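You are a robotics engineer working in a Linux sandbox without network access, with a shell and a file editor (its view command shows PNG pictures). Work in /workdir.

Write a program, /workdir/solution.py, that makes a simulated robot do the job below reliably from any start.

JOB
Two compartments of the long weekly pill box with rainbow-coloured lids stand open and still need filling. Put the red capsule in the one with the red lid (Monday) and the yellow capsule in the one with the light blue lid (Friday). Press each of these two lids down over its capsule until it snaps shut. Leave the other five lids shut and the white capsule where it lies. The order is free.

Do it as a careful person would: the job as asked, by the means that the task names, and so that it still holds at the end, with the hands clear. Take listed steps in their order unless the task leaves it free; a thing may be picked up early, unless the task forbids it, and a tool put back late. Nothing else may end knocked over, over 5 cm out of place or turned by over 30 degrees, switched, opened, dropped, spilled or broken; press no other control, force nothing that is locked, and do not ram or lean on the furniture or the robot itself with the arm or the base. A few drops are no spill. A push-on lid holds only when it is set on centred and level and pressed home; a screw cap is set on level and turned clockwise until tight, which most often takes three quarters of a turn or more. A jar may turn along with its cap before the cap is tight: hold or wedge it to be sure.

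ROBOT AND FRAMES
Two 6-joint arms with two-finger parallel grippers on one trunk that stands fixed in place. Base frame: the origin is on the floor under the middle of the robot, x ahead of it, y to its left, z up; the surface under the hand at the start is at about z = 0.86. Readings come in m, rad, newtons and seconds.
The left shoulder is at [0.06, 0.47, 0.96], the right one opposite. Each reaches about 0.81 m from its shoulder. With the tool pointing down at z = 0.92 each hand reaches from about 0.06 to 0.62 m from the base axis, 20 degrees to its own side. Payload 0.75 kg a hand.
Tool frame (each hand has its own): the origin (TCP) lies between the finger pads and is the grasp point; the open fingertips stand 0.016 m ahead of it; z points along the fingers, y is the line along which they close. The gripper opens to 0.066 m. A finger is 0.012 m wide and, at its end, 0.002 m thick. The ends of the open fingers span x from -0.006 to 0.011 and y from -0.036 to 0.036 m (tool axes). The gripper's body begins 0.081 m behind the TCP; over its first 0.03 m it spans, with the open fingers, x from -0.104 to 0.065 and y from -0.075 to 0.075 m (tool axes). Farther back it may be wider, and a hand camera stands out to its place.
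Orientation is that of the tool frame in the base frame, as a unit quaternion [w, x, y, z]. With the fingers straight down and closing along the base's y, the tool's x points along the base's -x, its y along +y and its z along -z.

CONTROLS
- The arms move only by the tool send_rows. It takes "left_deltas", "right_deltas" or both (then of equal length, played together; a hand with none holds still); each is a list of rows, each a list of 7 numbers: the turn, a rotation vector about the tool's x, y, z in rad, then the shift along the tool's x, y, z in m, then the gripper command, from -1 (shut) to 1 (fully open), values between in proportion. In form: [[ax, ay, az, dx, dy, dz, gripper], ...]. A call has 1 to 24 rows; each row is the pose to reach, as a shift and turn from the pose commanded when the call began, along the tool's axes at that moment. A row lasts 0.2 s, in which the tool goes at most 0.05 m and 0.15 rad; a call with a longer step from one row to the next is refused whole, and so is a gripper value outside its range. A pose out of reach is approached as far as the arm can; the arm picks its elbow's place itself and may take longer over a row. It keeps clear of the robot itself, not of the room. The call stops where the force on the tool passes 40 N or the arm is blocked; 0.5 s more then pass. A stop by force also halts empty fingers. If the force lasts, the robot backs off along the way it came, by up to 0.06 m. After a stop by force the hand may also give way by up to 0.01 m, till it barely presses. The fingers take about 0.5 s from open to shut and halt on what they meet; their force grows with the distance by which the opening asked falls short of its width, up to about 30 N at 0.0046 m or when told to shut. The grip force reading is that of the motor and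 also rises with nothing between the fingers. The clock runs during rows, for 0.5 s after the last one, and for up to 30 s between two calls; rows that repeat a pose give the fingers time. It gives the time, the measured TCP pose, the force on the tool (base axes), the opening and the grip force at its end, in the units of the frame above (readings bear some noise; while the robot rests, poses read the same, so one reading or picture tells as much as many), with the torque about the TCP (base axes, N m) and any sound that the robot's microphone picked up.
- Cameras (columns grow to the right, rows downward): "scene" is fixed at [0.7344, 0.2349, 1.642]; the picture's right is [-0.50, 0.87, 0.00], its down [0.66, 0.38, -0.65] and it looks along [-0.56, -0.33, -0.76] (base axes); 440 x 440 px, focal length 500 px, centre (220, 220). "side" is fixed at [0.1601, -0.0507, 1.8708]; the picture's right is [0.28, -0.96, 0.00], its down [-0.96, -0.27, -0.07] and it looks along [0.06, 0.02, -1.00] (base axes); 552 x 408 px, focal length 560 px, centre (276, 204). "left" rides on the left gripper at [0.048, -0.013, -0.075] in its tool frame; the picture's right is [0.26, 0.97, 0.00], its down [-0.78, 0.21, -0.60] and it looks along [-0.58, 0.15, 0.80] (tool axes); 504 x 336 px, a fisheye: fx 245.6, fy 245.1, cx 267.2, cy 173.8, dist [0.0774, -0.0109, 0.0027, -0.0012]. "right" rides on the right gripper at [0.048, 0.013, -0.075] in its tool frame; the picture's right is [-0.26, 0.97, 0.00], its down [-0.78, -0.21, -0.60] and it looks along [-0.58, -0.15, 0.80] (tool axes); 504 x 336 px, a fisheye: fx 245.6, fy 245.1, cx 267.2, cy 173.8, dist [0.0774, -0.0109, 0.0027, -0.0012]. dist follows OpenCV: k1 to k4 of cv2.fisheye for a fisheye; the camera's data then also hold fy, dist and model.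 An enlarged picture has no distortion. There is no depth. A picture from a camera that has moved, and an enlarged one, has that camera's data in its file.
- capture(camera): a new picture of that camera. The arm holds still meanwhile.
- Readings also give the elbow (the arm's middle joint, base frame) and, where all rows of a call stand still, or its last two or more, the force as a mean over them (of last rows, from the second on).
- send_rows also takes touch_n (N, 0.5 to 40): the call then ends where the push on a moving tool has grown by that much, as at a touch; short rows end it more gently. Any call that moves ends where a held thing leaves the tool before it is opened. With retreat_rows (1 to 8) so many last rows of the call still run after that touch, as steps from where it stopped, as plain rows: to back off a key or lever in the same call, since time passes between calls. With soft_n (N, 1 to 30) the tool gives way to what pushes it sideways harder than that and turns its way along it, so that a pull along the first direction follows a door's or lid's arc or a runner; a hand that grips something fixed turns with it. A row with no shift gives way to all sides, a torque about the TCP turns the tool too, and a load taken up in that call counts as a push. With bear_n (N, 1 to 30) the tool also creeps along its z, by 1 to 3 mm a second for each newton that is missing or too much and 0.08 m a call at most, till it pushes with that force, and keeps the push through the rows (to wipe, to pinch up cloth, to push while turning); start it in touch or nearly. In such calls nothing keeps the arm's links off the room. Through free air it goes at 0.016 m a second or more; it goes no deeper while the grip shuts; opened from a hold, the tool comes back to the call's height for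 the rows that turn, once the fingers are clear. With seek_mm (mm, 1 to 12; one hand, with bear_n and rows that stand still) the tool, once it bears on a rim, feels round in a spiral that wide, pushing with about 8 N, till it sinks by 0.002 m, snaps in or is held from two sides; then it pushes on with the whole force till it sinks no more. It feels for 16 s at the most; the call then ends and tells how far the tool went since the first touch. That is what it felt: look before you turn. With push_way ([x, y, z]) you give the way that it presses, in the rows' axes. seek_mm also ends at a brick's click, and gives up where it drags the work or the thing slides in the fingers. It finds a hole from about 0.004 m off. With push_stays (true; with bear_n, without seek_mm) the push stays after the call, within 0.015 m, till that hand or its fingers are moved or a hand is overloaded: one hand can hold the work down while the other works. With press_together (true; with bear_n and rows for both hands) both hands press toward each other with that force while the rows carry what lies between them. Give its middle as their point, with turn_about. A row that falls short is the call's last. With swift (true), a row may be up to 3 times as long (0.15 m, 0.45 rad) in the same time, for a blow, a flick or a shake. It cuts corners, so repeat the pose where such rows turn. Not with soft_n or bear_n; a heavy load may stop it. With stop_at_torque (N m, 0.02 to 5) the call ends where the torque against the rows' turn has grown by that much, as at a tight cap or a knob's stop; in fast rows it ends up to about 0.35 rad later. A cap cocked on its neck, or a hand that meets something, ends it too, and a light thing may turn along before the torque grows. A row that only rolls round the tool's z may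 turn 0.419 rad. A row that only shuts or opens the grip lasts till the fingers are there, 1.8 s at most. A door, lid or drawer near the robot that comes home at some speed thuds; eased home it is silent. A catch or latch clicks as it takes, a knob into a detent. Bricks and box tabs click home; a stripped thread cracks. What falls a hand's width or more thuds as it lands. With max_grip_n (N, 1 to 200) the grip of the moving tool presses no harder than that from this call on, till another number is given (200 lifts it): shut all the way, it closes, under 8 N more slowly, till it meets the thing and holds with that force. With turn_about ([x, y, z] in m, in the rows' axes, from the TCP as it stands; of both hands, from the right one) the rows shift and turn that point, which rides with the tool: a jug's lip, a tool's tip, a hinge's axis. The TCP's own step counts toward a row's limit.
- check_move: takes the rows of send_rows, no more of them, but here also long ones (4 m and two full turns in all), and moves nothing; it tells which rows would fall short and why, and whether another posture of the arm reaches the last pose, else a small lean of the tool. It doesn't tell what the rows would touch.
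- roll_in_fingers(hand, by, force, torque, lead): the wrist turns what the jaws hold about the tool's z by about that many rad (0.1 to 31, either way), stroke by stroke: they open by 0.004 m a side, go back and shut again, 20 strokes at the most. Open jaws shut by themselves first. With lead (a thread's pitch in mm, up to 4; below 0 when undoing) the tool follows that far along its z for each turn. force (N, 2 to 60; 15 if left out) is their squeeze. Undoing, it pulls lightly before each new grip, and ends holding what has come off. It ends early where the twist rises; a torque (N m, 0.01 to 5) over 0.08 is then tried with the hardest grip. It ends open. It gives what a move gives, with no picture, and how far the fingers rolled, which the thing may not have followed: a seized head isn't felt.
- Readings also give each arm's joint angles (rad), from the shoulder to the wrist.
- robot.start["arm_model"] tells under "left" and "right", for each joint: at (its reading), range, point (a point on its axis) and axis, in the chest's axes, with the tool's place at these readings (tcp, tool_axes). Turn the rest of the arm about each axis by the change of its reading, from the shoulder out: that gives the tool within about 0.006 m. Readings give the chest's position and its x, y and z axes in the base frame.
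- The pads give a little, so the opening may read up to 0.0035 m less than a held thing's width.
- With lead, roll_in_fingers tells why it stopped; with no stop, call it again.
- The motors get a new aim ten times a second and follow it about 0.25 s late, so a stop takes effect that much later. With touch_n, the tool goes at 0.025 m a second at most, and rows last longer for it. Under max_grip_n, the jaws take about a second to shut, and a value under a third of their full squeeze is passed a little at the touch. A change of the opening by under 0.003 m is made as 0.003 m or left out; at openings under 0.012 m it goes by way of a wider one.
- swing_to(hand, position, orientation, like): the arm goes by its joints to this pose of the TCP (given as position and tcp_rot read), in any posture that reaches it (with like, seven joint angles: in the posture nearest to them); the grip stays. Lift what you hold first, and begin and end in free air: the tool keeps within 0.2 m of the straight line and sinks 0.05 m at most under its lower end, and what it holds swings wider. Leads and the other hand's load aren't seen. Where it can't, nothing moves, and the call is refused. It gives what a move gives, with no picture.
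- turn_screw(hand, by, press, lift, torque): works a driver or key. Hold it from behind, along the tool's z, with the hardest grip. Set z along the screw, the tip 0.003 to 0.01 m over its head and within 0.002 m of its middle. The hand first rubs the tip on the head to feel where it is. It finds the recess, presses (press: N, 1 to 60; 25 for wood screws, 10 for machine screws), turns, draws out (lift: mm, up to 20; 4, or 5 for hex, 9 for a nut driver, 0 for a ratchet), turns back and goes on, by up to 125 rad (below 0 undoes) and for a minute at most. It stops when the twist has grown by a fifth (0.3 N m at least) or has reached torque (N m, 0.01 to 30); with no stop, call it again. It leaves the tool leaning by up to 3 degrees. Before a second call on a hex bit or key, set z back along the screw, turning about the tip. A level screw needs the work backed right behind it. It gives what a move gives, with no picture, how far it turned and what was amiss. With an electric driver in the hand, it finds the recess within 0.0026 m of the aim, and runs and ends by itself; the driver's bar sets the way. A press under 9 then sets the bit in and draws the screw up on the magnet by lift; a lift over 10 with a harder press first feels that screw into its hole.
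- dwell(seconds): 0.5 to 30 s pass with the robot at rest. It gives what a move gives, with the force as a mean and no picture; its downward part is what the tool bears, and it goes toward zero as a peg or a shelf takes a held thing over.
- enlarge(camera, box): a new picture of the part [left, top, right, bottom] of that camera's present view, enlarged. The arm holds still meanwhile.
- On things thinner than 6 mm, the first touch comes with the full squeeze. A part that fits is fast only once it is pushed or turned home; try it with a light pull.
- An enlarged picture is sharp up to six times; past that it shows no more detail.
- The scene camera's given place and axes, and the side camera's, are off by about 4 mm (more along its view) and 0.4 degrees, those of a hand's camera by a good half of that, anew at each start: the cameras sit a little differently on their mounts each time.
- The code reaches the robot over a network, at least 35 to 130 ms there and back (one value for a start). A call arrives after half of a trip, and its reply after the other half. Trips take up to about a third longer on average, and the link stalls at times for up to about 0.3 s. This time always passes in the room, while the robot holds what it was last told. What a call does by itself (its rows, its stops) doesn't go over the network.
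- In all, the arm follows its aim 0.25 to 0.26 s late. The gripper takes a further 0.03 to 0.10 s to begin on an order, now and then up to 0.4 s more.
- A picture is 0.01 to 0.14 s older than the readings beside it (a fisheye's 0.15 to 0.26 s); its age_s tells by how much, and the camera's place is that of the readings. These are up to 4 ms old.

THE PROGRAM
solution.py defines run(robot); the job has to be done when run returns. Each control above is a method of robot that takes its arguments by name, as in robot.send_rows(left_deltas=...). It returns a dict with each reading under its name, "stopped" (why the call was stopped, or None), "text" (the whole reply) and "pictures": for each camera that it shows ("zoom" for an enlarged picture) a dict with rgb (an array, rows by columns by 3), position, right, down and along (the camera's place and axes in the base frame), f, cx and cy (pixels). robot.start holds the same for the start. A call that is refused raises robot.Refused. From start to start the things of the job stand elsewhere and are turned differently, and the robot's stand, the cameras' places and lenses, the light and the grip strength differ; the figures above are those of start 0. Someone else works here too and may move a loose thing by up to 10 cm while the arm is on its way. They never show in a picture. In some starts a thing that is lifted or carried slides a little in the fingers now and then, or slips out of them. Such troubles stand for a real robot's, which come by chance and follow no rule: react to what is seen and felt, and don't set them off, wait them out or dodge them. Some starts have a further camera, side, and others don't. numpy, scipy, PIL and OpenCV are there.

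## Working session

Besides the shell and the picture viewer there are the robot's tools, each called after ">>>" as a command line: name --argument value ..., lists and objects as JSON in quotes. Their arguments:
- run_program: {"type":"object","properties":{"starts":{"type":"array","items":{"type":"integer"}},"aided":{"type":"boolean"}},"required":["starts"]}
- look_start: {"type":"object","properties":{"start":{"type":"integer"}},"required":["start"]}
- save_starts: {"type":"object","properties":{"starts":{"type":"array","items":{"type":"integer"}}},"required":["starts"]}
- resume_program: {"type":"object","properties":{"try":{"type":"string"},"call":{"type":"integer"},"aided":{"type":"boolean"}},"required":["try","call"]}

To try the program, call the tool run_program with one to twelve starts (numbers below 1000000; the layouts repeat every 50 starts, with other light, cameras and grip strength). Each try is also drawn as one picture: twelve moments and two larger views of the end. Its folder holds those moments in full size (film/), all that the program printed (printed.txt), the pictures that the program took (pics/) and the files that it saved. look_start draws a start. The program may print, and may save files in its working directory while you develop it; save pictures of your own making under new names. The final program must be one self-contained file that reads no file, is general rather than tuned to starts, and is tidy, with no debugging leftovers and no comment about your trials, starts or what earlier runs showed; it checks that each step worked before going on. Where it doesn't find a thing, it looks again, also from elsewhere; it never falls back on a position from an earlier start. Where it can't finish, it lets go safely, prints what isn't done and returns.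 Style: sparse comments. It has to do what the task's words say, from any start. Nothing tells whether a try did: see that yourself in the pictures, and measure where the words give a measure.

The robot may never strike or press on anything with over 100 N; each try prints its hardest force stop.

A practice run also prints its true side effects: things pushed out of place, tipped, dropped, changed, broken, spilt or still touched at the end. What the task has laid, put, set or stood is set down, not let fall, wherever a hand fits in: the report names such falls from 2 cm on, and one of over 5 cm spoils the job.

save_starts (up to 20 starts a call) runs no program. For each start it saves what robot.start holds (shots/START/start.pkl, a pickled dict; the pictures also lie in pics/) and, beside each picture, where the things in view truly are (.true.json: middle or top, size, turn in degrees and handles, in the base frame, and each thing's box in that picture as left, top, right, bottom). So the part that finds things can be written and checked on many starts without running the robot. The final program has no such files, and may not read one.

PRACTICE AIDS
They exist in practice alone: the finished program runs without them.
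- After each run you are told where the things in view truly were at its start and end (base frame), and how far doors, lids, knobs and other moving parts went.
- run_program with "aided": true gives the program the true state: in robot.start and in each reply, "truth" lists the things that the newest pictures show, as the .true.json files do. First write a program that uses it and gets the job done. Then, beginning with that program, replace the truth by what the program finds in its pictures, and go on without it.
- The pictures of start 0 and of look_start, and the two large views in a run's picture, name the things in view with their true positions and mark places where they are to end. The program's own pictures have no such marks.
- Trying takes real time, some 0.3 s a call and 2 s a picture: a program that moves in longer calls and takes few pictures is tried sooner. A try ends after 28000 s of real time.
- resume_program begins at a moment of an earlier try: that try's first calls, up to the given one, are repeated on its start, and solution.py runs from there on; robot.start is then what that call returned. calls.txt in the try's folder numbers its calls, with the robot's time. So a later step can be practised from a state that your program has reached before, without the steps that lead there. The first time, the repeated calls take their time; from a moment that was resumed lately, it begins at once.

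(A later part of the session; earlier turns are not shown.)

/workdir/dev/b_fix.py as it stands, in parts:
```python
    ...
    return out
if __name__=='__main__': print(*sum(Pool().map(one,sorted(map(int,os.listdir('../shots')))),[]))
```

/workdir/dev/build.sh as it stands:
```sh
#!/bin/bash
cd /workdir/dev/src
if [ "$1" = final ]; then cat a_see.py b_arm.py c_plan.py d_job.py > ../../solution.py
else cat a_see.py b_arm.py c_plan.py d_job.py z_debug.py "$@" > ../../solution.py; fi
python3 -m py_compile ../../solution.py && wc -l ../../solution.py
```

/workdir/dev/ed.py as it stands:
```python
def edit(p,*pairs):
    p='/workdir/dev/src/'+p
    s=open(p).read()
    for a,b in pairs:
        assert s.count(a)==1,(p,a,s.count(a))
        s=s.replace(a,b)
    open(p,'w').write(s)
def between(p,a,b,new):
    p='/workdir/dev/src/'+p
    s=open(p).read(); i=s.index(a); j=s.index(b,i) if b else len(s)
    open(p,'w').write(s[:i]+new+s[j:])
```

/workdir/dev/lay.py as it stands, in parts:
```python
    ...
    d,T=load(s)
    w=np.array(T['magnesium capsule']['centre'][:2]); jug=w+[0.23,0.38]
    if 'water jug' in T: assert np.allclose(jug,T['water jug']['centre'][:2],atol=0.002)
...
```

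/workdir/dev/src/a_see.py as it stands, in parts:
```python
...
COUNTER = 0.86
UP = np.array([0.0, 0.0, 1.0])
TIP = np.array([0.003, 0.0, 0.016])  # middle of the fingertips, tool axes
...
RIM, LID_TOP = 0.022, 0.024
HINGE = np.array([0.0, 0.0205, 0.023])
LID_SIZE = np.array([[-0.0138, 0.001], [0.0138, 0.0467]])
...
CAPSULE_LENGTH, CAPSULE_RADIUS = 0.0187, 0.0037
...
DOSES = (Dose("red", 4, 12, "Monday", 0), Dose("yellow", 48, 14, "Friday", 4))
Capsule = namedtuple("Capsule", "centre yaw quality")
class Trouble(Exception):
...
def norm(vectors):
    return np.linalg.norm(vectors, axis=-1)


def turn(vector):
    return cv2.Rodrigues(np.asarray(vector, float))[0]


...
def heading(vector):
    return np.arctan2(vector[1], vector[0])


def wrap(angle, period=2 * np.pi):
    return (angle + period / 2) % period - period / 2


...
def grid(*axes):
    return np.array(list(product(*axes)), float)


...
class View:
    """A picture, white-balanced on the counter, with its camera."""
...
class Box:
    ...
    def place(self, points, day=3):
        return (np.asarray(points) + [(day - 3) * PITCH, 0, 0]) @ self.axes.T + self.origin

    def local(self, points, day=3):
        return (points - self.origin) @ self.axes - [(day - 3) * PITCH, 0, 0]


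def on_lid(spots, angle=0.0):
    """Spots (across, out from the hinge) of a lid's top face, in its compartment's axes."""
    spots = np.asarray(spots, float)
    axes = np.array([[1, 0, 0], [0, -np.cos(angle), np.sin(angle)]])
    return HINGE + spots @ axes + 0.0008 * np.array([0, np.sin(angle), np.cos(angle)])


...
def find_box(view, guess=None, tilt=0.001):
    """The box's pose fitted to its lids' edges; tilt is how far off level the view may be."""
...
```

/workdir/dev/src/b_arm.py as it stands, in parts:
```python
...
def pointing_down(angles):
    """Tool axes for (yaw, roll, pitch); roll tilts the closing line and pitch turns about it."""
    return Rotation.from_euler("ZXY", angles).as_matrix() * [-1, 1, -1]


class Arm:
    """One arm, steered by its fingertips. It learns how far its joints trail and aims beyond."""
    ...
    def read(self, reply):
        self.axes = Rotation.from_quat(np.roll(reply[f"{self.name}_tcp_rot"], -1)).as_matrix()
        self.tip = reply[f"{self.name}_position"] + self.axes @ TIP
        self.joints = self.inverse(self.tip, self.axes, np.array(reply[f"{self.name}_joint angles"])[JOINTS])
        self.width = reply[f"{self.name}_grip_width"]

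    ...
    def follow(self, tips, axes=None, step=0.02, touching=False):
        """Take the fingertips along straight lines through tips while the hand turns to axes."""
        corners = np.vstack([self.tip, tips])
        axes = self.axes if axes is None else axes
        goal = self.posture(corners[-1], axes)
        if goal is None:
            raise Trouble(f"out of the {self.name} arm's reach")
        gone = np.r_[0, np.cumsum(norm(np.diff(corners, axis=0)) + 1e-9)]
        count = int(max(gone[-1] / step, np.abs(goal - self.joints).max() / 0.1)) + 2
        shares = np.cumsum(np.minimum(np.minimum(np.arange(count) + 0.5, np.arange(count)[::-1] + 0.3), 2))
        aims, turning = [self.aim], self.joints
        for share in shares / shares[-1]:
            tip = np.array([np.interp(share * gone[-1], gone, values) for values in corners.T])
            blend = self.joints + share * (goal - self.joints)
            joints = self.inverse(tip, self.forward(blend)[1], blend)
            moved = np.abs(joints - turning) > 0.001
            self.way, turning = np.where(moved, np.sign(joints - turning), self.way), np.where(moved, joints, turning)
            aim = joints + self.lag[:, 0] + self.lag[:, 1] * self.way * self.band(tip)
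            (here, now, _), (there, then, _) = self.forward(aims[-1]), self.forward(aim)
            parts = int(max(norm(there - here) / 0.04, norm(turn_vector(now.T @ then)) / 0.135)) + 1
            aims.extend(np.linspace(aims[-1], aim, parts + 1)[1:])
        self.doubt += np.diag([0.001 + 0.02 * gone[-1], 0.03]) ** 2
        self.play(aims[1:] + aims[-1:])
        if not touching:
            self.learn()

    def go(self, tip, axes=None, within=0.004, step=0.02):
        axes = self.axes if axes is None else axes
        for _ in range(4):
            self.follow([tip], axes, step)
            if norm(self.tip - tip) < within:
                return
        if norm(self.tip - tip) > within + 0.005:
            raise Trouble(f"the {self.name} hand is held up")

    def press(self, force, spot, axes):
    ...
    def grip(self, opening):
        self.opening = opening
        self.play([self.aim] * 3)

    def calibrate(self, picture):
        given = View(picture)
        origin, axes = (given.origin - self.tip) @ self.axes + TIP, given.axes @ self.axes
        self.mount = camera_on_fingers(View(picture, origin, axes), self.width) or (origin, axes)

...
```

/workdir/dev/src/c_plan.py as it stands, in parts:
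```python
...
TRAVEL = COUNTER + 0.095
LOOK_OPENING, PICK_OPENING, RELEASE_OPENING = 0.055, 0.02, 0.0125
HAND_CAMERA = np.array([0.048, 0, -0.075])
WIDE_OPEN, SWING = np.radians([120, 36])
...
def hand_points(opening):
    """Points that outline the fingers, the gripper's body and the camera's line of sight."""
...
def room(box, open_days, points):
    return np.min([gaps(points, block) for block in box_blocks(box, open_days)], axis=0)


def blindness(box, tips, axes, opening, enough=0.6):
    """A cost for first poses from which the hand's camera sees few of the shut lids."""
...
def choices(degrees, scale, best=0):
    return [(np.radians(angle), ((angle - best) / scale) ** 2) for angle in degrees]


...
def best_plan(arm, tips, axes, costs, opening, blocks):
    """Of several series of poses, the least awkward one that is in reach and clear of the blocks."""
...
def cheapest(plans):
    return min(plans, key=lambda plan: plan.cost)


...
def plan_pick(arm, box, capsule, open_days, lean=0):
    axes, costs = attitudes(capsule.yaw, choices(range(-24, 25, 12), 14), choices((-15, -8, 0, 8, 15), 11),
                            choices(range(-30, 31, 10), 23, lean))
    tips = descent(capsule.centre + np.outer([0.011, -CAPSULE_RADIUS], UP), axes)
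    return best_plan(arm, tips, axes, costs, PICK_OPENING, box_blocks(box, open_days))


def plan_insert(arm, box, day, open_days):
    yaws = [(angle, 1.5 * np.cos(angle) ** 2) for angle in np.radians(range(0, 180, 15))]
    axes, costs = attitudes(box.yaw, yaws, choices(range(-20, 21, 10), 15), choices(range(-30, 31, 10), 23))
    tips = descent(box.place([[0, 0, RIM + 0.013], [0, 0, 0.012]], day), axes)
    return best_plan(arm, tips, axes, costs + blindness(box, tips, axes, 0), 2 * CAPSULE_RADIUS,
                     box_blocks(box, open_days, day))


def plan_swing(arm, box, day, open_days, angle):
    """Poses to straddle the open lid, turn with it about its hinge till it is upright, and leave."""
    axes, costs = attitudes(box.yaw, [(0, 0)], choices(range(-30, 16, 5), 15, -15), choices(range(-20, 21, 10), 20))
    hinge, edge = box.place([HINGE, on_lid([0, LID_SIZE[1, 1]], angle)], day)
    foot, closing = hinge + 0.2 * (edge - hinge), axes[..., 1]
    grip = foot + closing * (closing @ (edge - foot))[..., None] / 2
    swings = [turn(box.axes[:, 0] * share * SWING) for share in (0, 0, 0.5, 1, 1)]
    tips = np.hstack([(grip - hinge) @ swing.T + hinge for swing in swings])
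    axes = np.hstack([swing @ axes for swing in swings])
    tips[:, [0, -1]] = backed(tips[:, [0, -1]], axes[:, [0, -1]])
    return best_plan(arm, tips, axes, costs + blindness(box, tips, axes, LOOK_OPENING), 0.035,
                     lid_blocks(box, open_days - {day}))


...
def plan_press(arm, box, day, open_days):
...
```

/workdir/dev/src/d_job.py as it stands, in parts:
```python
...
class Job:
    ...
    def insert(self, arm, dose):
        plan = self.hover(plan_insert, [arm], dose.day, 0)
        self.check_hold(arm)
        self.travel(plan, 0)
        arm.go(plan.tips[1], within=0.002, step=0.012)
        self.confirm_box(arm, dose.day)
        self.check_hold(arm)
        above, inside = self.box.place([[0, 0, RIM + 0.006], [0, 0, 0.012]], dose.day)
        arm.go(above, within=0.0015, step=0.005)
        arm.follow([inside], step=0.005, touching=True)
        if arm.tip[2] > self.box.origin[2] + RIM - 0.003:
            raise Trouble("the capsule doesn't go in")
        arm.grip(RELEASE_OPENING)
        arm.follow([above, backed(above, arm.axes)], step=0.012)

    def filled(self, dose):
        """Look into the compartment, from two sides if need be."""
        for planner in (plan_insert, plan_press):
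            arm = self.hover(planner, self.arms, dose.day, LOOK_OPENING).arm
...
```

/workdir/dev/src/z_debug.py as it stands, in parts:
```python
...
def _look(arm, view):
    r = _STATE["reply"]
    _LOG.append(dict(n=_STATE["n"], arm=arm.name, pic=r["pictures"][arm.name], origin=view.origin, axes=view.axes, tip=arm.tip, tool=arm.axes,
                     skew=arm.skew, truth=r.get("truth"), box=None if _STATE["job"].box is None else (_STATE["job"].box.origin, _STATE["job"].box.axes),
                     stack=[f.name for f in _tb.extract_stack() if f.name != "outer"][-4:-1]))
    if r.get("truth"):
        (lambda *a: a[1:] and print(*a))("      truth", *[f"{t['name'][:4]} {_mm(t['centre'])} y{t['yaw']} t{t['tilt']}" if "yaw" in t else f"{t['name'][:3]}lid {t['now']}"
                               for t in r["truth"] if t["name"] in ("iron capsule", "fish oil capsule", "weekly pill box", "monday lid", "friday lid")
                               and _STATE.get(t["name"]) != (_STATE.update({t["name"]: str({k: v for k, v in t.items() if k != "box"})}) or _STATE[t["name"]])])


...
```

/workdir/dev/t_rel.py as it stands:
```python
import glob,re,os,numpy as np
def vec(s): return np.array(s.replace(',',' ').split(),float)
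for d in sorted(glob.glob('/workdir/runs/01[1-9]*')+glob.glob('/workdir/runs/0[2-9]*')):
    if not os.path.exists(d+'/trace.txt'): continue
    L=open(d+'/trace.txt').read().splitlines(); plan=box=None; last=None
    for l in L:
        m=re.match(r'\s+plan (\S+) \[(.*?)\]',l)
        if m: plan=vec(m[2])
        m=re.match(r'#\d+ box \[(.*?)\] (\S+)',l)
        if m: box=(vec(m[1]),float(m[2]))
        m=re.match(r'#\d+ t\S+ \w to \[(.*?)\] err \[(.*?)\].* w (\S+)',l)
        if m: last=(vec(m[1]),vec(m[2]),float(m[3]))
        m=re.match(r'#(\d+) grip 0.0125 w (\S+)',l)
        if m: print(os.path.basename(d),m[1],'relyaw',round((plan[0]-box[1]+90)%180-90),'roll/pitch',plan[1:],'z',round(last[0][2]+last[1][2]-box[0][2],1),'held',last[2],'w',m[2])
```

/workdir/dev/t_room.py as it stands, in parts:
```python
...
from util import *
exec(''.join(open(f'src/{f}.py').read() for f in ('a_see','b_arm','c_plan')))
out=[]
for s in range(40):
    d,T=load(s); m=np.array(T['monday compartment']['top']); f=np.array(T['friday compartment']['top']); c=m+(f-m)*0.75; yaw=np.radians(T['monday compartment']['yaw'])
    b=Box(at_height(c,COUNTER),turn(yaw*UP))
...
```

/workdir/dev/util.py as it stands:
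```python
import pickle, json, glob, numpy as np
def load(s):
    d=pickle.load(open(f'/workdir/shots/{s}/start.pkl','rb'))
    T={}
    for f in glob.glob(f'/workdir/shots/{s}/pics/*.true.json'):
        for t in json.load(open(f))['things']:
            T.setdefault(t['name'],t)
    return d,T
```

```bash
cd /workdir/dev && cat > t_jug.py <<'E'
import sys,time
from util import *
exec(''.join(open(f'src/{f}.py').read() for f in ('a_see','b_arm','c_plan')))
from multiprocessing import Pool
class R: pass
def ang(p):
    y,r,pi=np.degrees(Rotation.from_matrix(p.axes[0]*[-1,1,-1]).as_euler('ZXY')); return f'{p.arm.name[0]} cost {p.cost:4.1f} ang {y:4.0f} {r:3.0f} {pi:3.0f}'
def dense(opening):
    rail=grid((-0.035,0,0.035),np.linspace(-0.075,0.075,7),(-0.081,-0.095,-0.11))-TIP
    return np.vstack([hand_points(opening),rail])
def clear(p,opening,jug):
    pts=p.tips[:,None]+dense(opening)@np.swapaxes(p.axes,1,2)
    return np.maximum(norm(pts[...,:2]-jug)-0.06,pts[...,2]-1.005).min()*1000
def one(s):
    d,T=load(s); r=R(); r.start=d; out=[]
    arms=[Arm(r,'left'),Arm(r,'right')]
    jug=np.array(T['magnesium capsule']['centre'])[:2]-[0.34,-0.3]+[0.57,0.08]
    yaw=np.radians(T['monday compartment']['yaw']); A=turn(yaw*UP)
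    box=Box(np.array([*T['monday compartment']['top'][:2],0.86])+A@[0.09,0,0],A)
    for dose,nm,od in zip(DOSES,('iron capsule','fish oil capsule'),({0,4},{4})):
        cap=Capsule(np.array(T[nm]['centre']),np.radians(T[nm]['yaw']),1)
        for name,f,op in (('pick',lambda a:plan_pick(a,box,cap,od),0.02),('insert',lambda a:plan_insert(a,box,dose.day,od),0.0125),('swing',lambda a:plan_swing(a,box,dose.day,od,WIDE_OPEN),0.05),('press',lambda a:plan_press(a,box,dose.day,od),0)):
            ps=[f(a) for a in arms]; p=cheapest(ps)
            if p.tips is None: out.append(f'{s} {dose.day} {name} NONE'); continue
            c=clear(p,op,jug)
            extra=''
            if name=='insert':
                rel=[abs(np.degrees(wrap(heading(q.axes[0][:,1])-yaw-np.pi/2,np.pi))) for q in ps if q.tips is not None and q.cost<=p.cost+3]
                if min(rel)<50: extra=f'NARROW {np.round(rel)}'
            if c<25 or p.cost>9 or extra: out.append(f'{s} day {dose.day} {name} boxyaw {np.degrees(yaw):.0f} x {p.tips[1,0]:.3f} jugx {jug[0]-.06:.2f} clear {c:.0f} {ang(p)} {extra}')
    return out
if __name__=='__main__':
    for o in Pool().map(one,range(50)):
        if o: print(*o,sep='\n')
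E
sed -i 's/-yaw-np.pi\/2,np.pi/-yaw,np.pi/' t_jug.py; python3 t_jug.py
```

```text
0 day 0 insert boxyaw -115 x 0.326 jugx 0.51 clear 77 l cost  0.3 ang  -25   0   0 NARROW [0.]
0 day 4 insert boxyaw -115 x 0.275 jugx 0.51 clear 171 l cost  0.6 ang  -25   0   0 NARROW [0. 0.]
1 day 0 insert boxyaw 121 x 0.481 jugx 0.56 clear 142 r cost 15.1 ang -149  20  10 NARROW [0.]
1 day 0 swing boxyaw 121 x 0.459 jugx 0.56 clear 106 r cost 17.6 ang  121 -30  20 
1 day 4 insert boxyaw 121 x 0.419 jugx 0.56 clear 133 r cost  3.6 ang -149   0  10 NARROW [0.]
2 day 0 insert boxyaw -99 x 0.425 jugx 0.51 clear 55 r cost  4.0 ang  171 -10  10 NARROW [15.  0.]
2 day 0 swing boxyaw -99 x 0.463 jugx 0.51 clear 35 r cost 11.3 ang   81 -15 -20 
2 day 4 insert boxyaw -99 x 0.406 jugx 0.51 clear 104 r cost  1.0 ang  171   0   0 NARROW [0.]
3 day 0 insert boxyaw 83 x 0.389 jugx 0.56 clear 234 r cost  0.9 ang  173   0   0 NARROW [0.]
3 day 4 insert boxyaw 83 x 0.404 jugx 0.56 clear 145 r cost  0.9 ang  173   0   0 NARROW [0.]
4 day 0 insert boxyaw 145 x 0.385 jugx 0.51 clear 118 r cost  0.5 ang   55   0   0 NARROW [0.]
4 day 4 insert boxyaw 145 x 0.287 jugx 0.51 clear 152 r cost  0.6 ang   55   0   0 NARROW [0. 0.]
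5 day 0 insert boxyaw 74 x 0.340 jugx 0.56 clear 248 r cost  0.4 ang  -16   0   0 NARROW [0.]
5 day 4 insert boxyaw 74 x 0.373 jugx 0.56 clear 150 r cost  0.5 ang  -16   0   0 NARROW [0.]
6 day 0 insert boxyaw -124 x 0.366 jugx 0.51 clear 106 r cost  2.2 ang  -34  10   0 NARROW [15.  0.]
6 day 4 insert boxyaw -124 x 0.299 jugx 0.51 clear 202 r cost  0.5 ang  -34   0   0 NARROW [0.]
7 day 0 insert boxyaw -6 x 0.247 jugx 0.51 clear 250 r cost  0.5 ang   84   0   0 NARROW [0.]
7 day 4 insert boxyaw -6 x 0.366 jugx 0.51 clear 155 r cost  0.7 ang   84   0   0 NARROW [0.]
8 day 0 insert boxyaw 29 x 0.319 jugx 0.56 clear 256 r cost  0.6 ang  -61   0   0 NARROW [0.]
8 day 4 insert boxyaw 29 x 0.424 jugx 0.56 clear 154 r cost  2.4 ang  119 -10   0 NARROW [0.]
9 day 0 insert boxyaw -63 x 0.317 jugx 0.56 clear 161 r cost  0.6 ang   27   0 -10 NARROW [0. 0.]
9 day 4 insert boxyaw -63 x 0.371 jugx 0.56 clear 141 r cost  0.3 ang   27   0   0 NARROW [0.]
10 day 0 insert boxyaw -17 x 0.225 jugx 0.51 clear 225 r cost  0.4 ang   73   0   0 NARROW [0.]
10 day 4 insert boxyaw -17 x 0.340 jugx 0.51 clear 123 r cost  0.6 ang   73   0   0 NARROW [0.]
11 day 0 insert boxyaw 137 x 0.391 jugx 0.51 clear 50 r cost  3.5 ang   47   0   0 NARROW [0.]
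11 day 4 insert boxyaw 137 x 0.303 jugx 0.51 clear 112 l cost  0.5 ang   47   0   0 NARROW [0.]
12 day 0 insert boxyaw -9 x 0.262 jugx 0.51 clear 234 r cost  0.5 ang   81   0   0 NARROW [0.]
12 day 4 insert boxyaw -9 x 0.381 jugx 0.51 clear 149 r cost  0.6 ang   81   0   0 NARROW [0.]
13 day 0 insert boxyaw -157 x 0.496 jugx 0.56 clear 74 r cost 12.4 ang  143 -10  20 NARROW [30.]
13 day 4 insert boxyaw -157 x 0.386 jugx 0.56 clear 161 r cost  0.7 ang  -67   0   0 NARROW [0.]
14 day 0 insert boxyaw 39 x 0.346 jugx 0.56 clear 234 r cost  0.5 ang  -51   0   0 NARROW [0.]
14 day 4 insert boxyaw 39 x 0.439 jugx 0.56 clear 152 r cost  6.7 ang  129 -20   0 NARROW [0.]
15 day 0 insert boxyaw 19 x 0.235 jugx 0.51 clear 216 l cost  0.5 ang  -71   0   0 NARROW [0. 0.]
15 day 4 insert boxyaw 19 x 0.348 jugx 0.51 clear 96 l cost  0.6 ang  -71   0   0 NARROW [0.]
16 day 0 insert boxyaw 55 x 0.272 jugx 0.51 clear 248 r cost  0.5 ang  -35   0   0 NARROW [0.]
16 day 4 insert boxyaw 55 x 0.341 jugx 0.51 clear 132 r cost  0.5 ang  -35   0   0 NARROW [0.]
17 day 0 insert boxyaw -166 x 0.483 jugx 0.51 clear 54 r cost 15.4 ang   89 -20 -10 NARROW [ 0. 15.]
17 day 0 swing boxyaw -166 x 0.490 jugx 0.51 clear 75 r cost  9.9 ang -166 -25  20 
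17 day 4 insert boxyaw -166 x 0.367 jugx 0.51 clear 130 r cost  1.4 ang  -76   0   0 NARROW [0.]
18 day 0 insert boxyaw -68 x 0.281 jugx 0.51 clear 126 r cost  0.3 ang   22   0   0 NARROW [0. 0.]
18 day 4 insert boxyaw -68 x 0.326 jugx 0.51 clear 130 r cost  0.3 ang   22   0   0 NARROW [0.]
19 day 0 insert boxyaw 128 x 0.393 jugx 0.51 clear 97 r cost  4.6 ang   38   0 -10 NARROW [0. 0.]
19 day 4 insert boxyaw 128 x 0.319 jugx 0.51 clear 92 l cost  0.5 ang   38   0   0 NARROW [0.]
20 day 0 insert boxyaw 109 x 0.421 jugx 0.51 clear 150 r cost  1.2 ang -161   0   0 NARROW [0.]
20 day 4 insert boxyaw 109 x 0.382 jugx 0.51 clear 101 r cost  2.9 ang -161 -10   0 NARROW [0.]
21 day 0 insert boxyaw -160 x 0.396 jugx 0.51 clear 105 r cost  0.6 ang  -70   0   0 NARROW [0.]
21 day 4 insert boxyaw -160 x 0.283 jugx 0.51 clear 218 r cost  0.6 ang  -70   0   0 NARROW [0.]
22 day 0 insert boxyaw -77 x 0.337 jugx 0.56 clear 115 l cost  0.3 ang   13   0   0 NARROW [0.]
22 day 4 insert boxyaw -77 x 0.364 jugx 0.56 clear 122 r cost  0.7 ang   13   0   0 NARROW [0.]
23 day 0 insert boxyaw 180 x 0.489 jugx 0.56 clear 91 r cost  9.3 ang  -90  20   0 NARROW [0.]
23 day 4 insert boxyaw 180 x 0.369 jugx 0.56 clear 152 r cost  0.8 ang  -90   0   0 NARROW [0.]
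24 day 0 insert boxyaw 119 x 0.352 jugx 0.51 clear 167 r cost  0.3 ang   29   0   0 NARROW [0.]
24 day 4 insert boxyaw 119 x 0.294 jugx 0.51 clear 148 r cost  0.3 ang   29   0   0 NARROW [0.]
25 day 0 insert boxyaw -120 x 0.382 jugx 0.51 clear 31 l cost  1.8 ang  -30 -10 -10 NARROW [0. 0.]
25 day 0 swing boxyaw -120 x 0.410 jugx 0.51 clear 23 r cost  4.2 ang   60  10 -20 
25 day 4 insert boxyaw -120 x 0.322 jugx 0.51 clear 137 r cost  0.5 ang  -30   0   0 NARROW [0.]
26 day 0 insert boxyaw 69 x 0.334 jugx 0.51 clear 193 r cost  0.4 ang  -21   0   0 NARROW [0.]
26 day 4 insert boxyaw 69 x 0.377 jugx 0.51 clear 104 r cost  2.1 ang  -21  10   0 NARROW [0.]
27 day 0 insert boxyaw 23 x 0.283 jugx 0.51 clear 228 r cost  0.6 ang  -67   0   0 NARROW [0.]
27 day 4 insert boxyaw 23 x 0.393 jugx 0.51 clear 114 r cost  0.6 ang  -67   0   0 NARROW [0.]
28 day 0 insert boxyaw 98 x 0.392 jugx 0.51 clear 143 r cost  1.5 ang -172   0   0 NARROW [0.]
28 day 4 insert boxyaw 98 x 0.375 jugx 0.51 clear 38 l cost  2.0 ang    8 -10  -0 NARROW [0.]
29 day 0 insert boxyaw 145 x 0.443 jugx 0.51 clear 113 r cost  9.6 ang   70 -20   0 NARROW [15.]
29 day 4 insert boxyaw 145 x 0.345 jugx 0.51 clear 116 r cost  0.9 ang   55   0   0 NARROW [0.]
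30 day 0 insert boxyaw 103 x 0.398 jugx 0.56 clear 238 r cost  2.7 ang -167  10   0 NARROW [0.]
30 day 4 insert boxyaw 103 x 0.371 jugx 0.56 clear 152 r cost  0.4 ang   13   0   0 NARROW [0.]
31 day 0 insert boxyaw 156 x 0.397 jugx 0.51 clear 105 r cost  2.8 ang -114   0  10 NARROW [0.]
31 day 4 insert boxyaw 156 x 0.287 jugx 0.51 clear 132 l cost  1.2 ang   66   0  10 NARROW [0. 0.]
32 day 0 insert boxyaw 141 x 0.407 jugx 0.56 clear 136 r cost  3.0 ang   51 -10   0 NARROW [0.]
32 day 4 insert boxyaw 141 x 0.314 jugx 0.56 clear 178 l cost  2.2 ang   51 -10   0 NARROW [0. 0.]
33 day 0 insert boxyaw 111 x 0.349 jugx 0.51 clear 143 r cost  0.3 ang   21   0   0 NARROW [0.]
33 day 4 insert boxyaw 111 x 0.306 jugx 0.51 clear 119 r cost  0.5 ang   21   0   0 NARROW [0. 0.]
34 day 0 insert boxyaw -44 x 0.279 jugx 0.51 clear 135 l cost  0.4 ang   46   0   0 NARROW [ 0. 15.]
34 day 4 insert boxyaw -44 x 0.365 jugx 0.51 clear 100 r cost  0.9 ang   46   0 -10 NARROW [0. 0.]
35 day 0 insert boxyaw 63 x 0.295 jugx 0.51 clear 176 r cost  0.4 ang  -27   0   0 NARROW [0.]
35 day 4 insert boxyaw 63 x 0.349 jugx 0.51 clear 53 l cost  2.4 ang  -27 -10  -0 NARROW [0. 0.]
36 day 0 insert boxyaw -22 x 0.254 jugx 0.51 clear 207 r cost  0.4 ang   68   0   0 NARROW [0.]
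36 day 4 insert boxyaw -22 x 0.365 jugx 0.51 clear 138 r cost  0.6 ang   68   0   0 NARROW [0.]
37 day 0 pick boxyaw -139 x 0.460 jugx 0.51 clear 23 l cost  4.2 ang   60 -15 -30 
37 day 0 insert boxyaw -139 x 0.442 jugx 0.51 clear 25 l cost  6.2 ang  146 -10  10 NARROW [15.]
37 day 0 press boxyaw -139 x 0.433 jugx 0.51 clear 17 l cost  1.9 ang -139  20   0 
37 day 4 insert boxyaw -139 x 0.351 jugx 0.51 clear 115 l cost  1.0 ang  -49   0 -10 NARROW [0. 0.]
38 day 0 insert boxyaw 163 x 0.441 jugx 0.56 clear 149 r cost  6.3 ang   73 -20   0 NARROW [0.]
38 day 4 insert boxyaw 163 x 0.326 jugx 0.56 clear 202 r cost  0.5 ang   73   0   0 NARROW [0.]
39 day 0 insert boxyaw 171 x 0.450 jugx 0.56 clear 135 r cost  7.0 ang   81 -20  -0 NARROW [0.]
39 day 4 insert boxyaw 171 x 0.331 jugx 0.56 clear 202 r cost  0.6 ang   81   0   0 NARROW [0.]
40 day 0 insert boxyaw 154 x 0.392 jugx 0.51 clear 113 r cost  0.5 ang   64   0   0 NARROW [0.]
40 day 4 insert boxyaw 154 x 0.284 jugx 0.51 clear 169 r cost  0.5 ang   64   0   0 NARROW [0.]
41 day 0 insert boxyaw 154 x 0.390 jugx 0.51 clear 91 r cost  2.3 ang   64   0   0 NARROW [0.]
41 day 4 insert boxyaw 154 x 0.282 jugx 0.51 clear 142 l cost  1.1 ang   64   0  10 NARROW [0. 0.]
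42 day 0 insert boxyaw -23 x 0.222 jugx 0.51 clear 224 r cost  0.4 ang   67   0   0 NARROW [0. 0.]
42 day 4 insert boxyaw -23 x 0.332 jugx 0.51 clear 138 r cost  0.6 ang   67   0   0 NARROW [0.]
43 day 0 insert boxyaw 100 x 0.344 jugx 0.51 clear 204 r cost  0.2 ang   10   0   0 NARROW [0.]
43 day 4 insert boxyaw 100 x 0.323 jugx 0.51 clear 126 r cost  0.4 ang   10   0   0 NARROW [0.]
44 day 0 insert boxyaw -66 x 0.423 jugx 0.56 clear 104 r cost  2.0 ang -156   0  10 NARROW [0.]
44 day 4 insert boxyaw -66 x 0.472 jugx 0.56 clear 134 r cost  5.7 ang -171   0  20 NARROW [15.]
45 day 0 insert boxyaw 33 x 0.243 jugx 0.51 clear 208 r cost  0.5 ang  -57   0   0 NARROW [0.]
45 day 4 insert boxyaw 33 x 0.344 jugx 0.51 clear 90 l cost  2.5 ang  -57   0   0 NARROW [0. 0.]
46 day 0 insert boxyaw -71 x 0.333 jugx 0.56 clear 132 r cost  0.3 ang   19   0   0 NARROW [0.]
46 day 4 insert boxyaw -71 x 0.372 jugx 0.56 clear 146 r cost  0.4 ang   19   0   0 NARROW [0.]
47 day 0 insert boxyaw 69 x 0.377 jugx 0.51 clear 164 r cost  0.4 ang  -21   0   0 NARROW [0.]
47 day 4 insert boxyaw 69 x 0.420 jugx 0.51 clear 70 r cost  2.9 ang  159 -10   0 NARROW [0.]
48 day 0 insert boxyaw -178 x 0.442 jugx 0.51 clear 86 r cost  8.0 ang  -88  20   0 NARROW [15.  0.]
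48 day 4 insert boxyaw -178 x 0.322 jugx 0.51 clear 150 r cost  1.4 ang  -88   0   0 NARROW [0. 0.]
49 day 0 insert boxyaw -94 x 0.488 jugx 0.56 clear 39 l cost  4.6 ang  161   0  20 NARROW [15.]
49 day 0 swing boxyaw -94 x 0.526 jugx 0.56 clear -4 l cost 19.0 ang  -94  15 -10 
49 day 0 press boxyaw -94 x 0.475 jugx 0.56 clear 18 l cost  3.5 ang  -94  20 -20 
49 day 4 insert boxyaw -94 x 0.480 jugx 0.56 clear 100 r cost  5.9 ang -169   0  20 NARROW [15.]
49 day 4 swing boxyaw -94 x 0.518 jugx 0.56 clear 66 r cost 12.0 ang   86 -15 -20 
```

```bash
cd /workdir/dev && cat > t_tmp.py <<'E'
import sys,json
from util import *
from PIL import Image
exec(''.join(open(f'src/{f}.py').read() for f in ('a_see','b_arm','c_plan')))
class R: pass
def pic(n):
    p=json.load(open(f'../runs/022_start49/pics/{n}.json')); p['rgb']=np.array(Image.open(f'../runs/022_start49/pics/{n}.png').convert('RGB')); return p
d,T=load(49); r=R(); r.start=d; arm=Arm(r,'right')
p0=pic('000_right'); g=View(p0); o0,a0=(g.origin-arm.tip)@arm.axes+TIP,g.axes@arm.axes
arm.calibrate(p0)
for n in ('121_right','128_right','136_right','138_right'):
    p=pic(n); g=View(p); axes=g.axes.T@a0; tip=g.origin-axes@(o0-TIP)
    v=View(p,tip+axes@(arm.mount[0]-TIP),arm.mount[1]@axes.T)
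    best=None
    for dz in (0,0.02,0.04,0.06,0.07,0.08):
        w=View(p,v.origin-dz*UP,v.axes); b=find_box(w,None,0.07)
        if b and (best is None or b.support>best[0].support): best=(b,dz)
    b,dz=best
    print(n,'tip',np.round(tip*1e3,1),'support',b.support,'tip in compartment',np.round(b.local(tip-dz*UP,4)*1e3,1),'ang',np.degrees(Rotation.from_matrix(b.axes.T@axes*[-1,1,-1]).as_euler('ZXY')).round())
print({k:v for k,v in T.items() if k in('monday compartment','friday compartment','weekly pill box')})
E
python3 t_tmp.py; python3 t_rel.py | sed 's/  */ /g' | awk '$NF<0.0120'
```

```text
121_right tip [457.8 -58.7 953.8] support 158 tip in compartment [  9.4 -15.5  93.1] ang [-75.   1.  20.]
128_right tip [472.7 -50.5 895.6] support 108 tip in compartment [-0.1 -1.1 34.9] ang [-75.   1.  20.]
136_right tip [449.8 -55.4 958.2] support 91 tip in compartment [-2.  -0.  12.1] ang [-76.   1.  18.]
138_right tip [453.9 -54.4 954.2] support 92 tip in compartment [-2.   0.  12.1] ang [-76.   1.  19.]
{'monday compartment': {'name': 'monday compartment', 'top': [0.488, 0.061, 0.863], 'size': [0.024, 0.032], 'yaw': -94.0}, 'friday compartment': {'name': 'friday compartment', 'top': [0.48, -0.059, 0.863], 'size': [0.024, 0.032], 'yaw': -94.0}, 'weekly pill box': {'name': 'weekly pill box', 'centre': [0.482, -0.029, 0.871], 'size': [0.212, 0.04, 0.022], 'yaw': -94.0, 'tilt': 0, 'foot_top_z': [0.86, 0.882], 'box': [256, 270, 381, 387]}}
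011_start1 50 relyaw -90 roll/pitch [20. 10.] z 13.9 held 0.0073 w 0.0119
012_start11 89 relyaw 90 roll/pitch [ 0. 10.] z 8.7 held 0.0074 w 0.0118
012_start7 104 relyaw 90 roll/pitch [0. 0.] z 12.3 held 0.007 w 0.0119
013_start13 56 relyaw 74 roll/pitch [-20. 0.] z 15.6 held 0.0073 w 0.0112
013_start18 29 relyaw -90 roll/pitch [10. 0.] z 12.8 held 0.007 w 0.0119
013_start19 31 relyaw 90 roll/pitch [-20. -0.] z 14.2 held 0.007 w 0.0116
018_start2089 34 relyaw 90 roll/pitch [-20. 0.] z 13.5 held 0.0073 w 0.0118
018_start537 46 relyaw -60 roll/pitch [ 0. 10.] z 12.5 held 0.007 w 0.0101
021_start3007 56 relyaw 90 roll/pitch [0. 0.] z 12.4 held 0.007 w 0.0119
023_start49 97 relyaw -75 roll/pitch [ 0. 20.] z 12.4 held 0.0071 w 0.0115
```

```bash
cd /workdir/dev && cat > t_tmp.py <<'E'
from util import *
exec(''.join(open(f'src/{f}.py').read() for f in ('a_see','b_arm','c_plan')))
def fingers(opening,top=0.03):
    return np.array([[x,s*(opening/2+0.0018+0.393*d),0.016-d] for d in np.arange(0,top,0.00025) for x in (-0.0015-0.33*d,0.0083+0.214*d) for s in (-1,1)])-TIP
print('width across the 28 mm compartment: yaw roll pitch | h12 o12.5, h14 o12.5, h14 o9, h15 o12.5')
for a in [(0,0,0),(0,0,20),(0,20,0),(0,20,10),(15,0,0),(15,0,20),(15,0,-20),(15,20,0),(15,10,10),(30,0,10),(30,10,20)]:
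    A=pointing_down(np.radians([90+a[0],a[1],a[2]])); w=[]
    for h,o in((.012,.0125),(.014,.0125),(.014,.009),(.015,.0125)):
        p=fingers(o)@A.T; w.append(round(np.ptp(p[p[:,2]<RIM-h,0])*1e3,1))
    print(a,w)
box=Box(np.array([0.482,-0.029,0.86]),turn(np.radians(-94)*UP)); day=0
for roll in (15,20,25,30):
    axes=pointing_down([box.yaw,np.radians(roll),np.radians(-10)])
    hinge,edge=box.place([HINGE,on_lid([0,LID_SIZE[1,1]],WIDE_OPEN)],day); foot=hinge+.2*(edge-hinge); c=axes[:,1]; grip=foot+c*(c@(edge-foot))/2
    span=.8*abs(c@(edge-hinge))+.003; out=[]
    P=np.vstack([fingers(span+.02,.068),hand_points(0)[48:]])
    pts=grip+P@axes.T; out.append(np.maximum(norm(pts[:,:2]-[.62,.08])-.06,pts[:,2]-1.005).min())
    out.append(room(box,set(),pts).min())
    S=turn(box.axes[:,0]*SWING); pts=(grip-hinge)@S.T+hinge+P@(S@axes).T
    out+= [room(box,set(),pts).min(),pts[:,2].min()-COUNTER, ((grip-hinge)@S.T+hinge+hand_points(0)[48:72]@(S@axes).T)[:,2].min()-COUNTER]
    print(roll,'span',round(span*1e3),'jug, box at start, box at end, lowest, rail lowest',np.round(np.array(out)*1e3))
E
python3 t_tmp.py
```

```text
width across the 28 mm compartment: yaw roll pitch | h12 o12.5, h14 o12.5, h14 o9, h15 o12.5
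(0, 0, 0) [np.float64(23.8), np.float64(22.2), np.float64(18.7), np.float64(21.4)]
(0, 0, 20) [np.float64(26.9), np.float64(25.1), np.float64(21.6), np.float64(24.2)]
(0, 20, 0) [np.float64(26.5), np.float64(24.7), np.float64(20.9), np.float64(23.8)]
(0, 20, 10) [np.float64(28.1), np.float64(26.1), np.float64(22.3), np.float64(25.0)]
(15, 0, 0) [np.float64(26.9), np.float64(25.1), np.float64(21.7), np.float64(24.2)]
(15, 0, 20) [np.float64(28.2), np.float64(26.3), np.float64(22.9), np.float64(25.3)]
(15, 0, -20) [np.float64(27.9), np.float64(26.0), np.float64(22.6), np.float64(25.0)]
(15, 20, 0) [np.float64(29.6), np.float64(27.5), np.float64(23.8), np.float64(26.5)]
(15, 10, 10) [np.float64(27.5), np.float64(25.7), np.float64(22.2), np.float64(24.6)]
(30, 0, 10) [np.float64(28.7), np.float64(26.6), np.float64(23.6), np.float64(25.7)]
(30, 10, 20) [np.float64(29.2), np.float64(27.0), np.float64(24.2), np.float64(26.1)]
15 span 30 jug, box at start, box at end, lowest, rail lowest [-4.  3. -3. 21. 41.]
20 span 32 jug, box at start, box at end, lowest, rail lowest [ 1.  2. -3. 21. 32.]
25 span 34 jug, box at start, box at end, lowest, rail lowest [ 6.  1. -4. 20. 24.]
30 span 36 jug, box at start, box at end, lowest, rail lowest [ 8. -0. -4. 15. 15.]
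```

```bash
cd /workdir/dev && cp -r src src_v1 && python3 - <<'E'
from ed import *
edit('c_plan.py',
("""LOOK_OPENING, PICK_OPENING, RELEASE_OPENING = 0.055, 0.02, 0.0125
""","""LOOK_OPENING, PICK_OPENING, RELEASE_OPENING, EXIT_OPENING = 0.055, 0.02, 0.0125, 0.0093
RELEASE_SPOT = (0, 0, 0.014)
"""),
("""[0, 0, RIM + 0.013], [0, 0, 0.012]], day), axes)
    return best_plan(arm, tips, axes, costs + blindness(box, tips, axes, 0), 2 * CAPSULE_RADIUS,
""","""[0, 0, RIM + 0.013], RELEASE_SPOT], day), axes)
    return best_plan(arm, tips, axes, costs + blindness(box, tips, axes, 0), RELEASE_OPENING,
"""),
("choices(range(-30, 16, 5), 15, -15)","choices(range(-30, 26, 5), 15, -15)"))
edit('d_job.py',
("[[0, 0, RIM + 0.006], [0, 0, 0.012]]","[[0, 0, RIM + 0.006], RELEASE_SPOT]"),
("""        arm.grip(RELEASE_OPENING)
""","""        arm.grip(RELEASE_OPENING)
        if arm.width < EXIT_OPENING + 0.001:
            arm.grip(0)
            raise Trouble("the fingers have no room to open")
        arm.grip(EXIT_OPENING)  # wider fingers could wedge in the compartment and lift the box
"""))
edit('b_arm.py',
("""        axes = self.axes if axes is None else axes
        for _ in range(4):
""","""        axes, lag = self.axes if axes is None else axes, self.lag.copy()
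        for _ in range(4):
"""),
("""        if norm(self.tip - tip) > within + 0.005:
""","""        if norm(self.tip - tip) > within + 0.005:
            self.lag = lag
"""))
E
cat > t_jug.py <<'E'
import sys,time
from util import *
SRC=sys.argv[1] if sys.argv[1:] else 'src'
exec(''.join(open(f'{SRC}/{f}.py').read() for f in ('a_see','b_arm','c_plan')))
from multiprocessing import Pool
class R: pass
def ang(p,yaw=0):
    y,r,pi=np.degrees(Rotation.from_matrix(p.axes[0]*[-1,1,-1]).as_euler('ZXY')); return f'{p.arm.name[0]} cost {p.cost:4.1f} ang {wrap(y-np.degrees(yaw),360):4.0f} {r:3.0f} {pi:3.0f}'
def fingers(opening,top=0.03):
    return np.array([[x,s*(opening/2+0.0018+0.393*d),0.016-d] for d in np.arange(0,top,0.00025) for x in (-0.0015-0.33*d,0.0083+0.214*d) for s in (-1,1)])-TIP
def dense(opening):
    rail=grid((-0.035,0,0.035),np.linspace(-0.075,0.075,7),(-0.081,-0.095,-0.11))-TIP
    return np.vstack([hand_points(opening),rail])
def clear(p,opening,jug):
    pts=p.tips[:,None]+dense(opening)@np.swapaxes(p.axes,1,2)
    return np.maximum(norm(pts[...,:2]-jug)-0.06,pts[...,2]-1.005).min()*1000
def one(s):
    d,T=load(s); r=R(); r.start=d; out=[]
    arms=[Arm(r,'left'),Arm(r,'right')]
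    jug=np.array(T['magnesium capsule']['centre'])[:2]-[0.34,-0.3]+[0.57,0.08]
    yaw=np.radians(T['monday compartment']['yaw']); A=turn(yaw*UP)
    box=Box(np.array([*T['monday compartment']['top'][:2],0.86])+A@[0.09,0,0],A)
    for dose,nm,od in zip(DOSES,('iron capsule','fish oil capsule'),({0,4},{4})):
        for name,f,op in (('insert',lambda a:plan_insert(a,box,dose.day,od),0.0125),('swing',lambda a:plan_swing(a,box,dose.day,od,WIDE_OPEN),0.052)):
            ps=[f(a) for a in arms]; p=cheapest(ps)
            if p.tips is None: out.append(f'{s} {dose.day} {name} NONE'); continue
            c=clear(p,op,jug); extra=''
            if name=='insert':
                for q in ps:
                    if q.tips is not None and q.cost<=p.cost+3:
                        pts=box.local(q.tips[-1]+fingers(.0125)@q.axes[-1].T,dose.day); pts=pts[pts[:,2]<RIM]; w=np.ptp(pts[:,0])*1e3
                        if w>25.5: extra+=f' | {ang(q,yaw)} width {w:.1f}'
            else:
                lean=np.degrees(np.arccos(-p.axes[3][2,2]))
                if lean>45: extra=f'endlean {lean:.0f}'
            if c<25 or extra: out.append(f'{s} day {dose.day} {name} clear {c:.0f} {ang(p,yaw) if name=="swing" else ""} {extra}')
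    return out
if __name__=='__main__':
    for o in Pool().map(one,range(50)):
        if o: print(*o,sep='\n')
E
python3 t_jug.py; echo OLD; python3 t_jug.py src_v1 | grep swing
```

```text
1 day 0 insert clear 165   | r cost 13.6 ang   90  10  20 width 25.7
2 day 0 insert clear 40   | l cost  7.4 ang  -90  10  20 width 25.7
2 day 0 swing clear 34 r cost 10.3 ang -180 -25 -10 endlean 61
2 day 4 swing clear 90 r cost  5.1 ang -180 -15 -10 endlean 52
19 day 0 insert clear 125   | r cost  5.1 ang   75 -10   0 width 25.8
25 day 0 swing clear 23 r cost  4.2 ang -180  10 -20 
29 day 0 insert clear 210   | r cost 11.1 ang   90   0  30 width 27.5
37 day 0 insert clear 21   | l cost  7.8 ang   75  10 -20 width 25.9
37 day 0 swing clear 43 l cost  6.4 ang    0  15  20 endlean 54
42 day 0 insert clear 224   | l cost  4.5 ang   75 -10  -0 width 25.8
44 day 0 swing clear 75 l cost  8.1 ang    0  20 -20 endlean 58
44 day 4 swing clear 78 r cost  6.8 ang -180 -20  10 endlean 57
48 day 0 insert clear 42   | l cost 12.2 ang   90  10 -20 width 25.5
49 day 0 swing clear 6 l cost  9.3 ang    0  25 -10 endlean 61
49 day 4 swing clear 67 r cost  7.8 ang -180 -25 -10 endlean 61
OLD
2 day 0 swing clear 35 r cost 11.3 ang -180 -15 -20 endlean 54
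2 day 4 swing clear 90 r cost  5.1 ang -180 -15 -10 endlean 52
25 day 0 swing clear 23 r cost  4.2 ang -180  10 -20 
37 day 0 swing clear 43 l cost  6.3 ang    0  15  20 endlean 54
44 day 0 swing clear 65 l cost  8.4 ang    0  15 -20 endlean 54
44 day 4 swing clear 70 r cost  7.5 ang -180 -15  10 endlean 52
49 day 0 swing clear -4 l cost 19.0 ang    0  15 -10 endlean 52
49 day 4 swing clear 66 r cost 12.0 ang -180 -15 -20 endlean 54
```

```bash
cd /workdir/dev && ./build.sh
```

```text
1181 ../../solution.py
```

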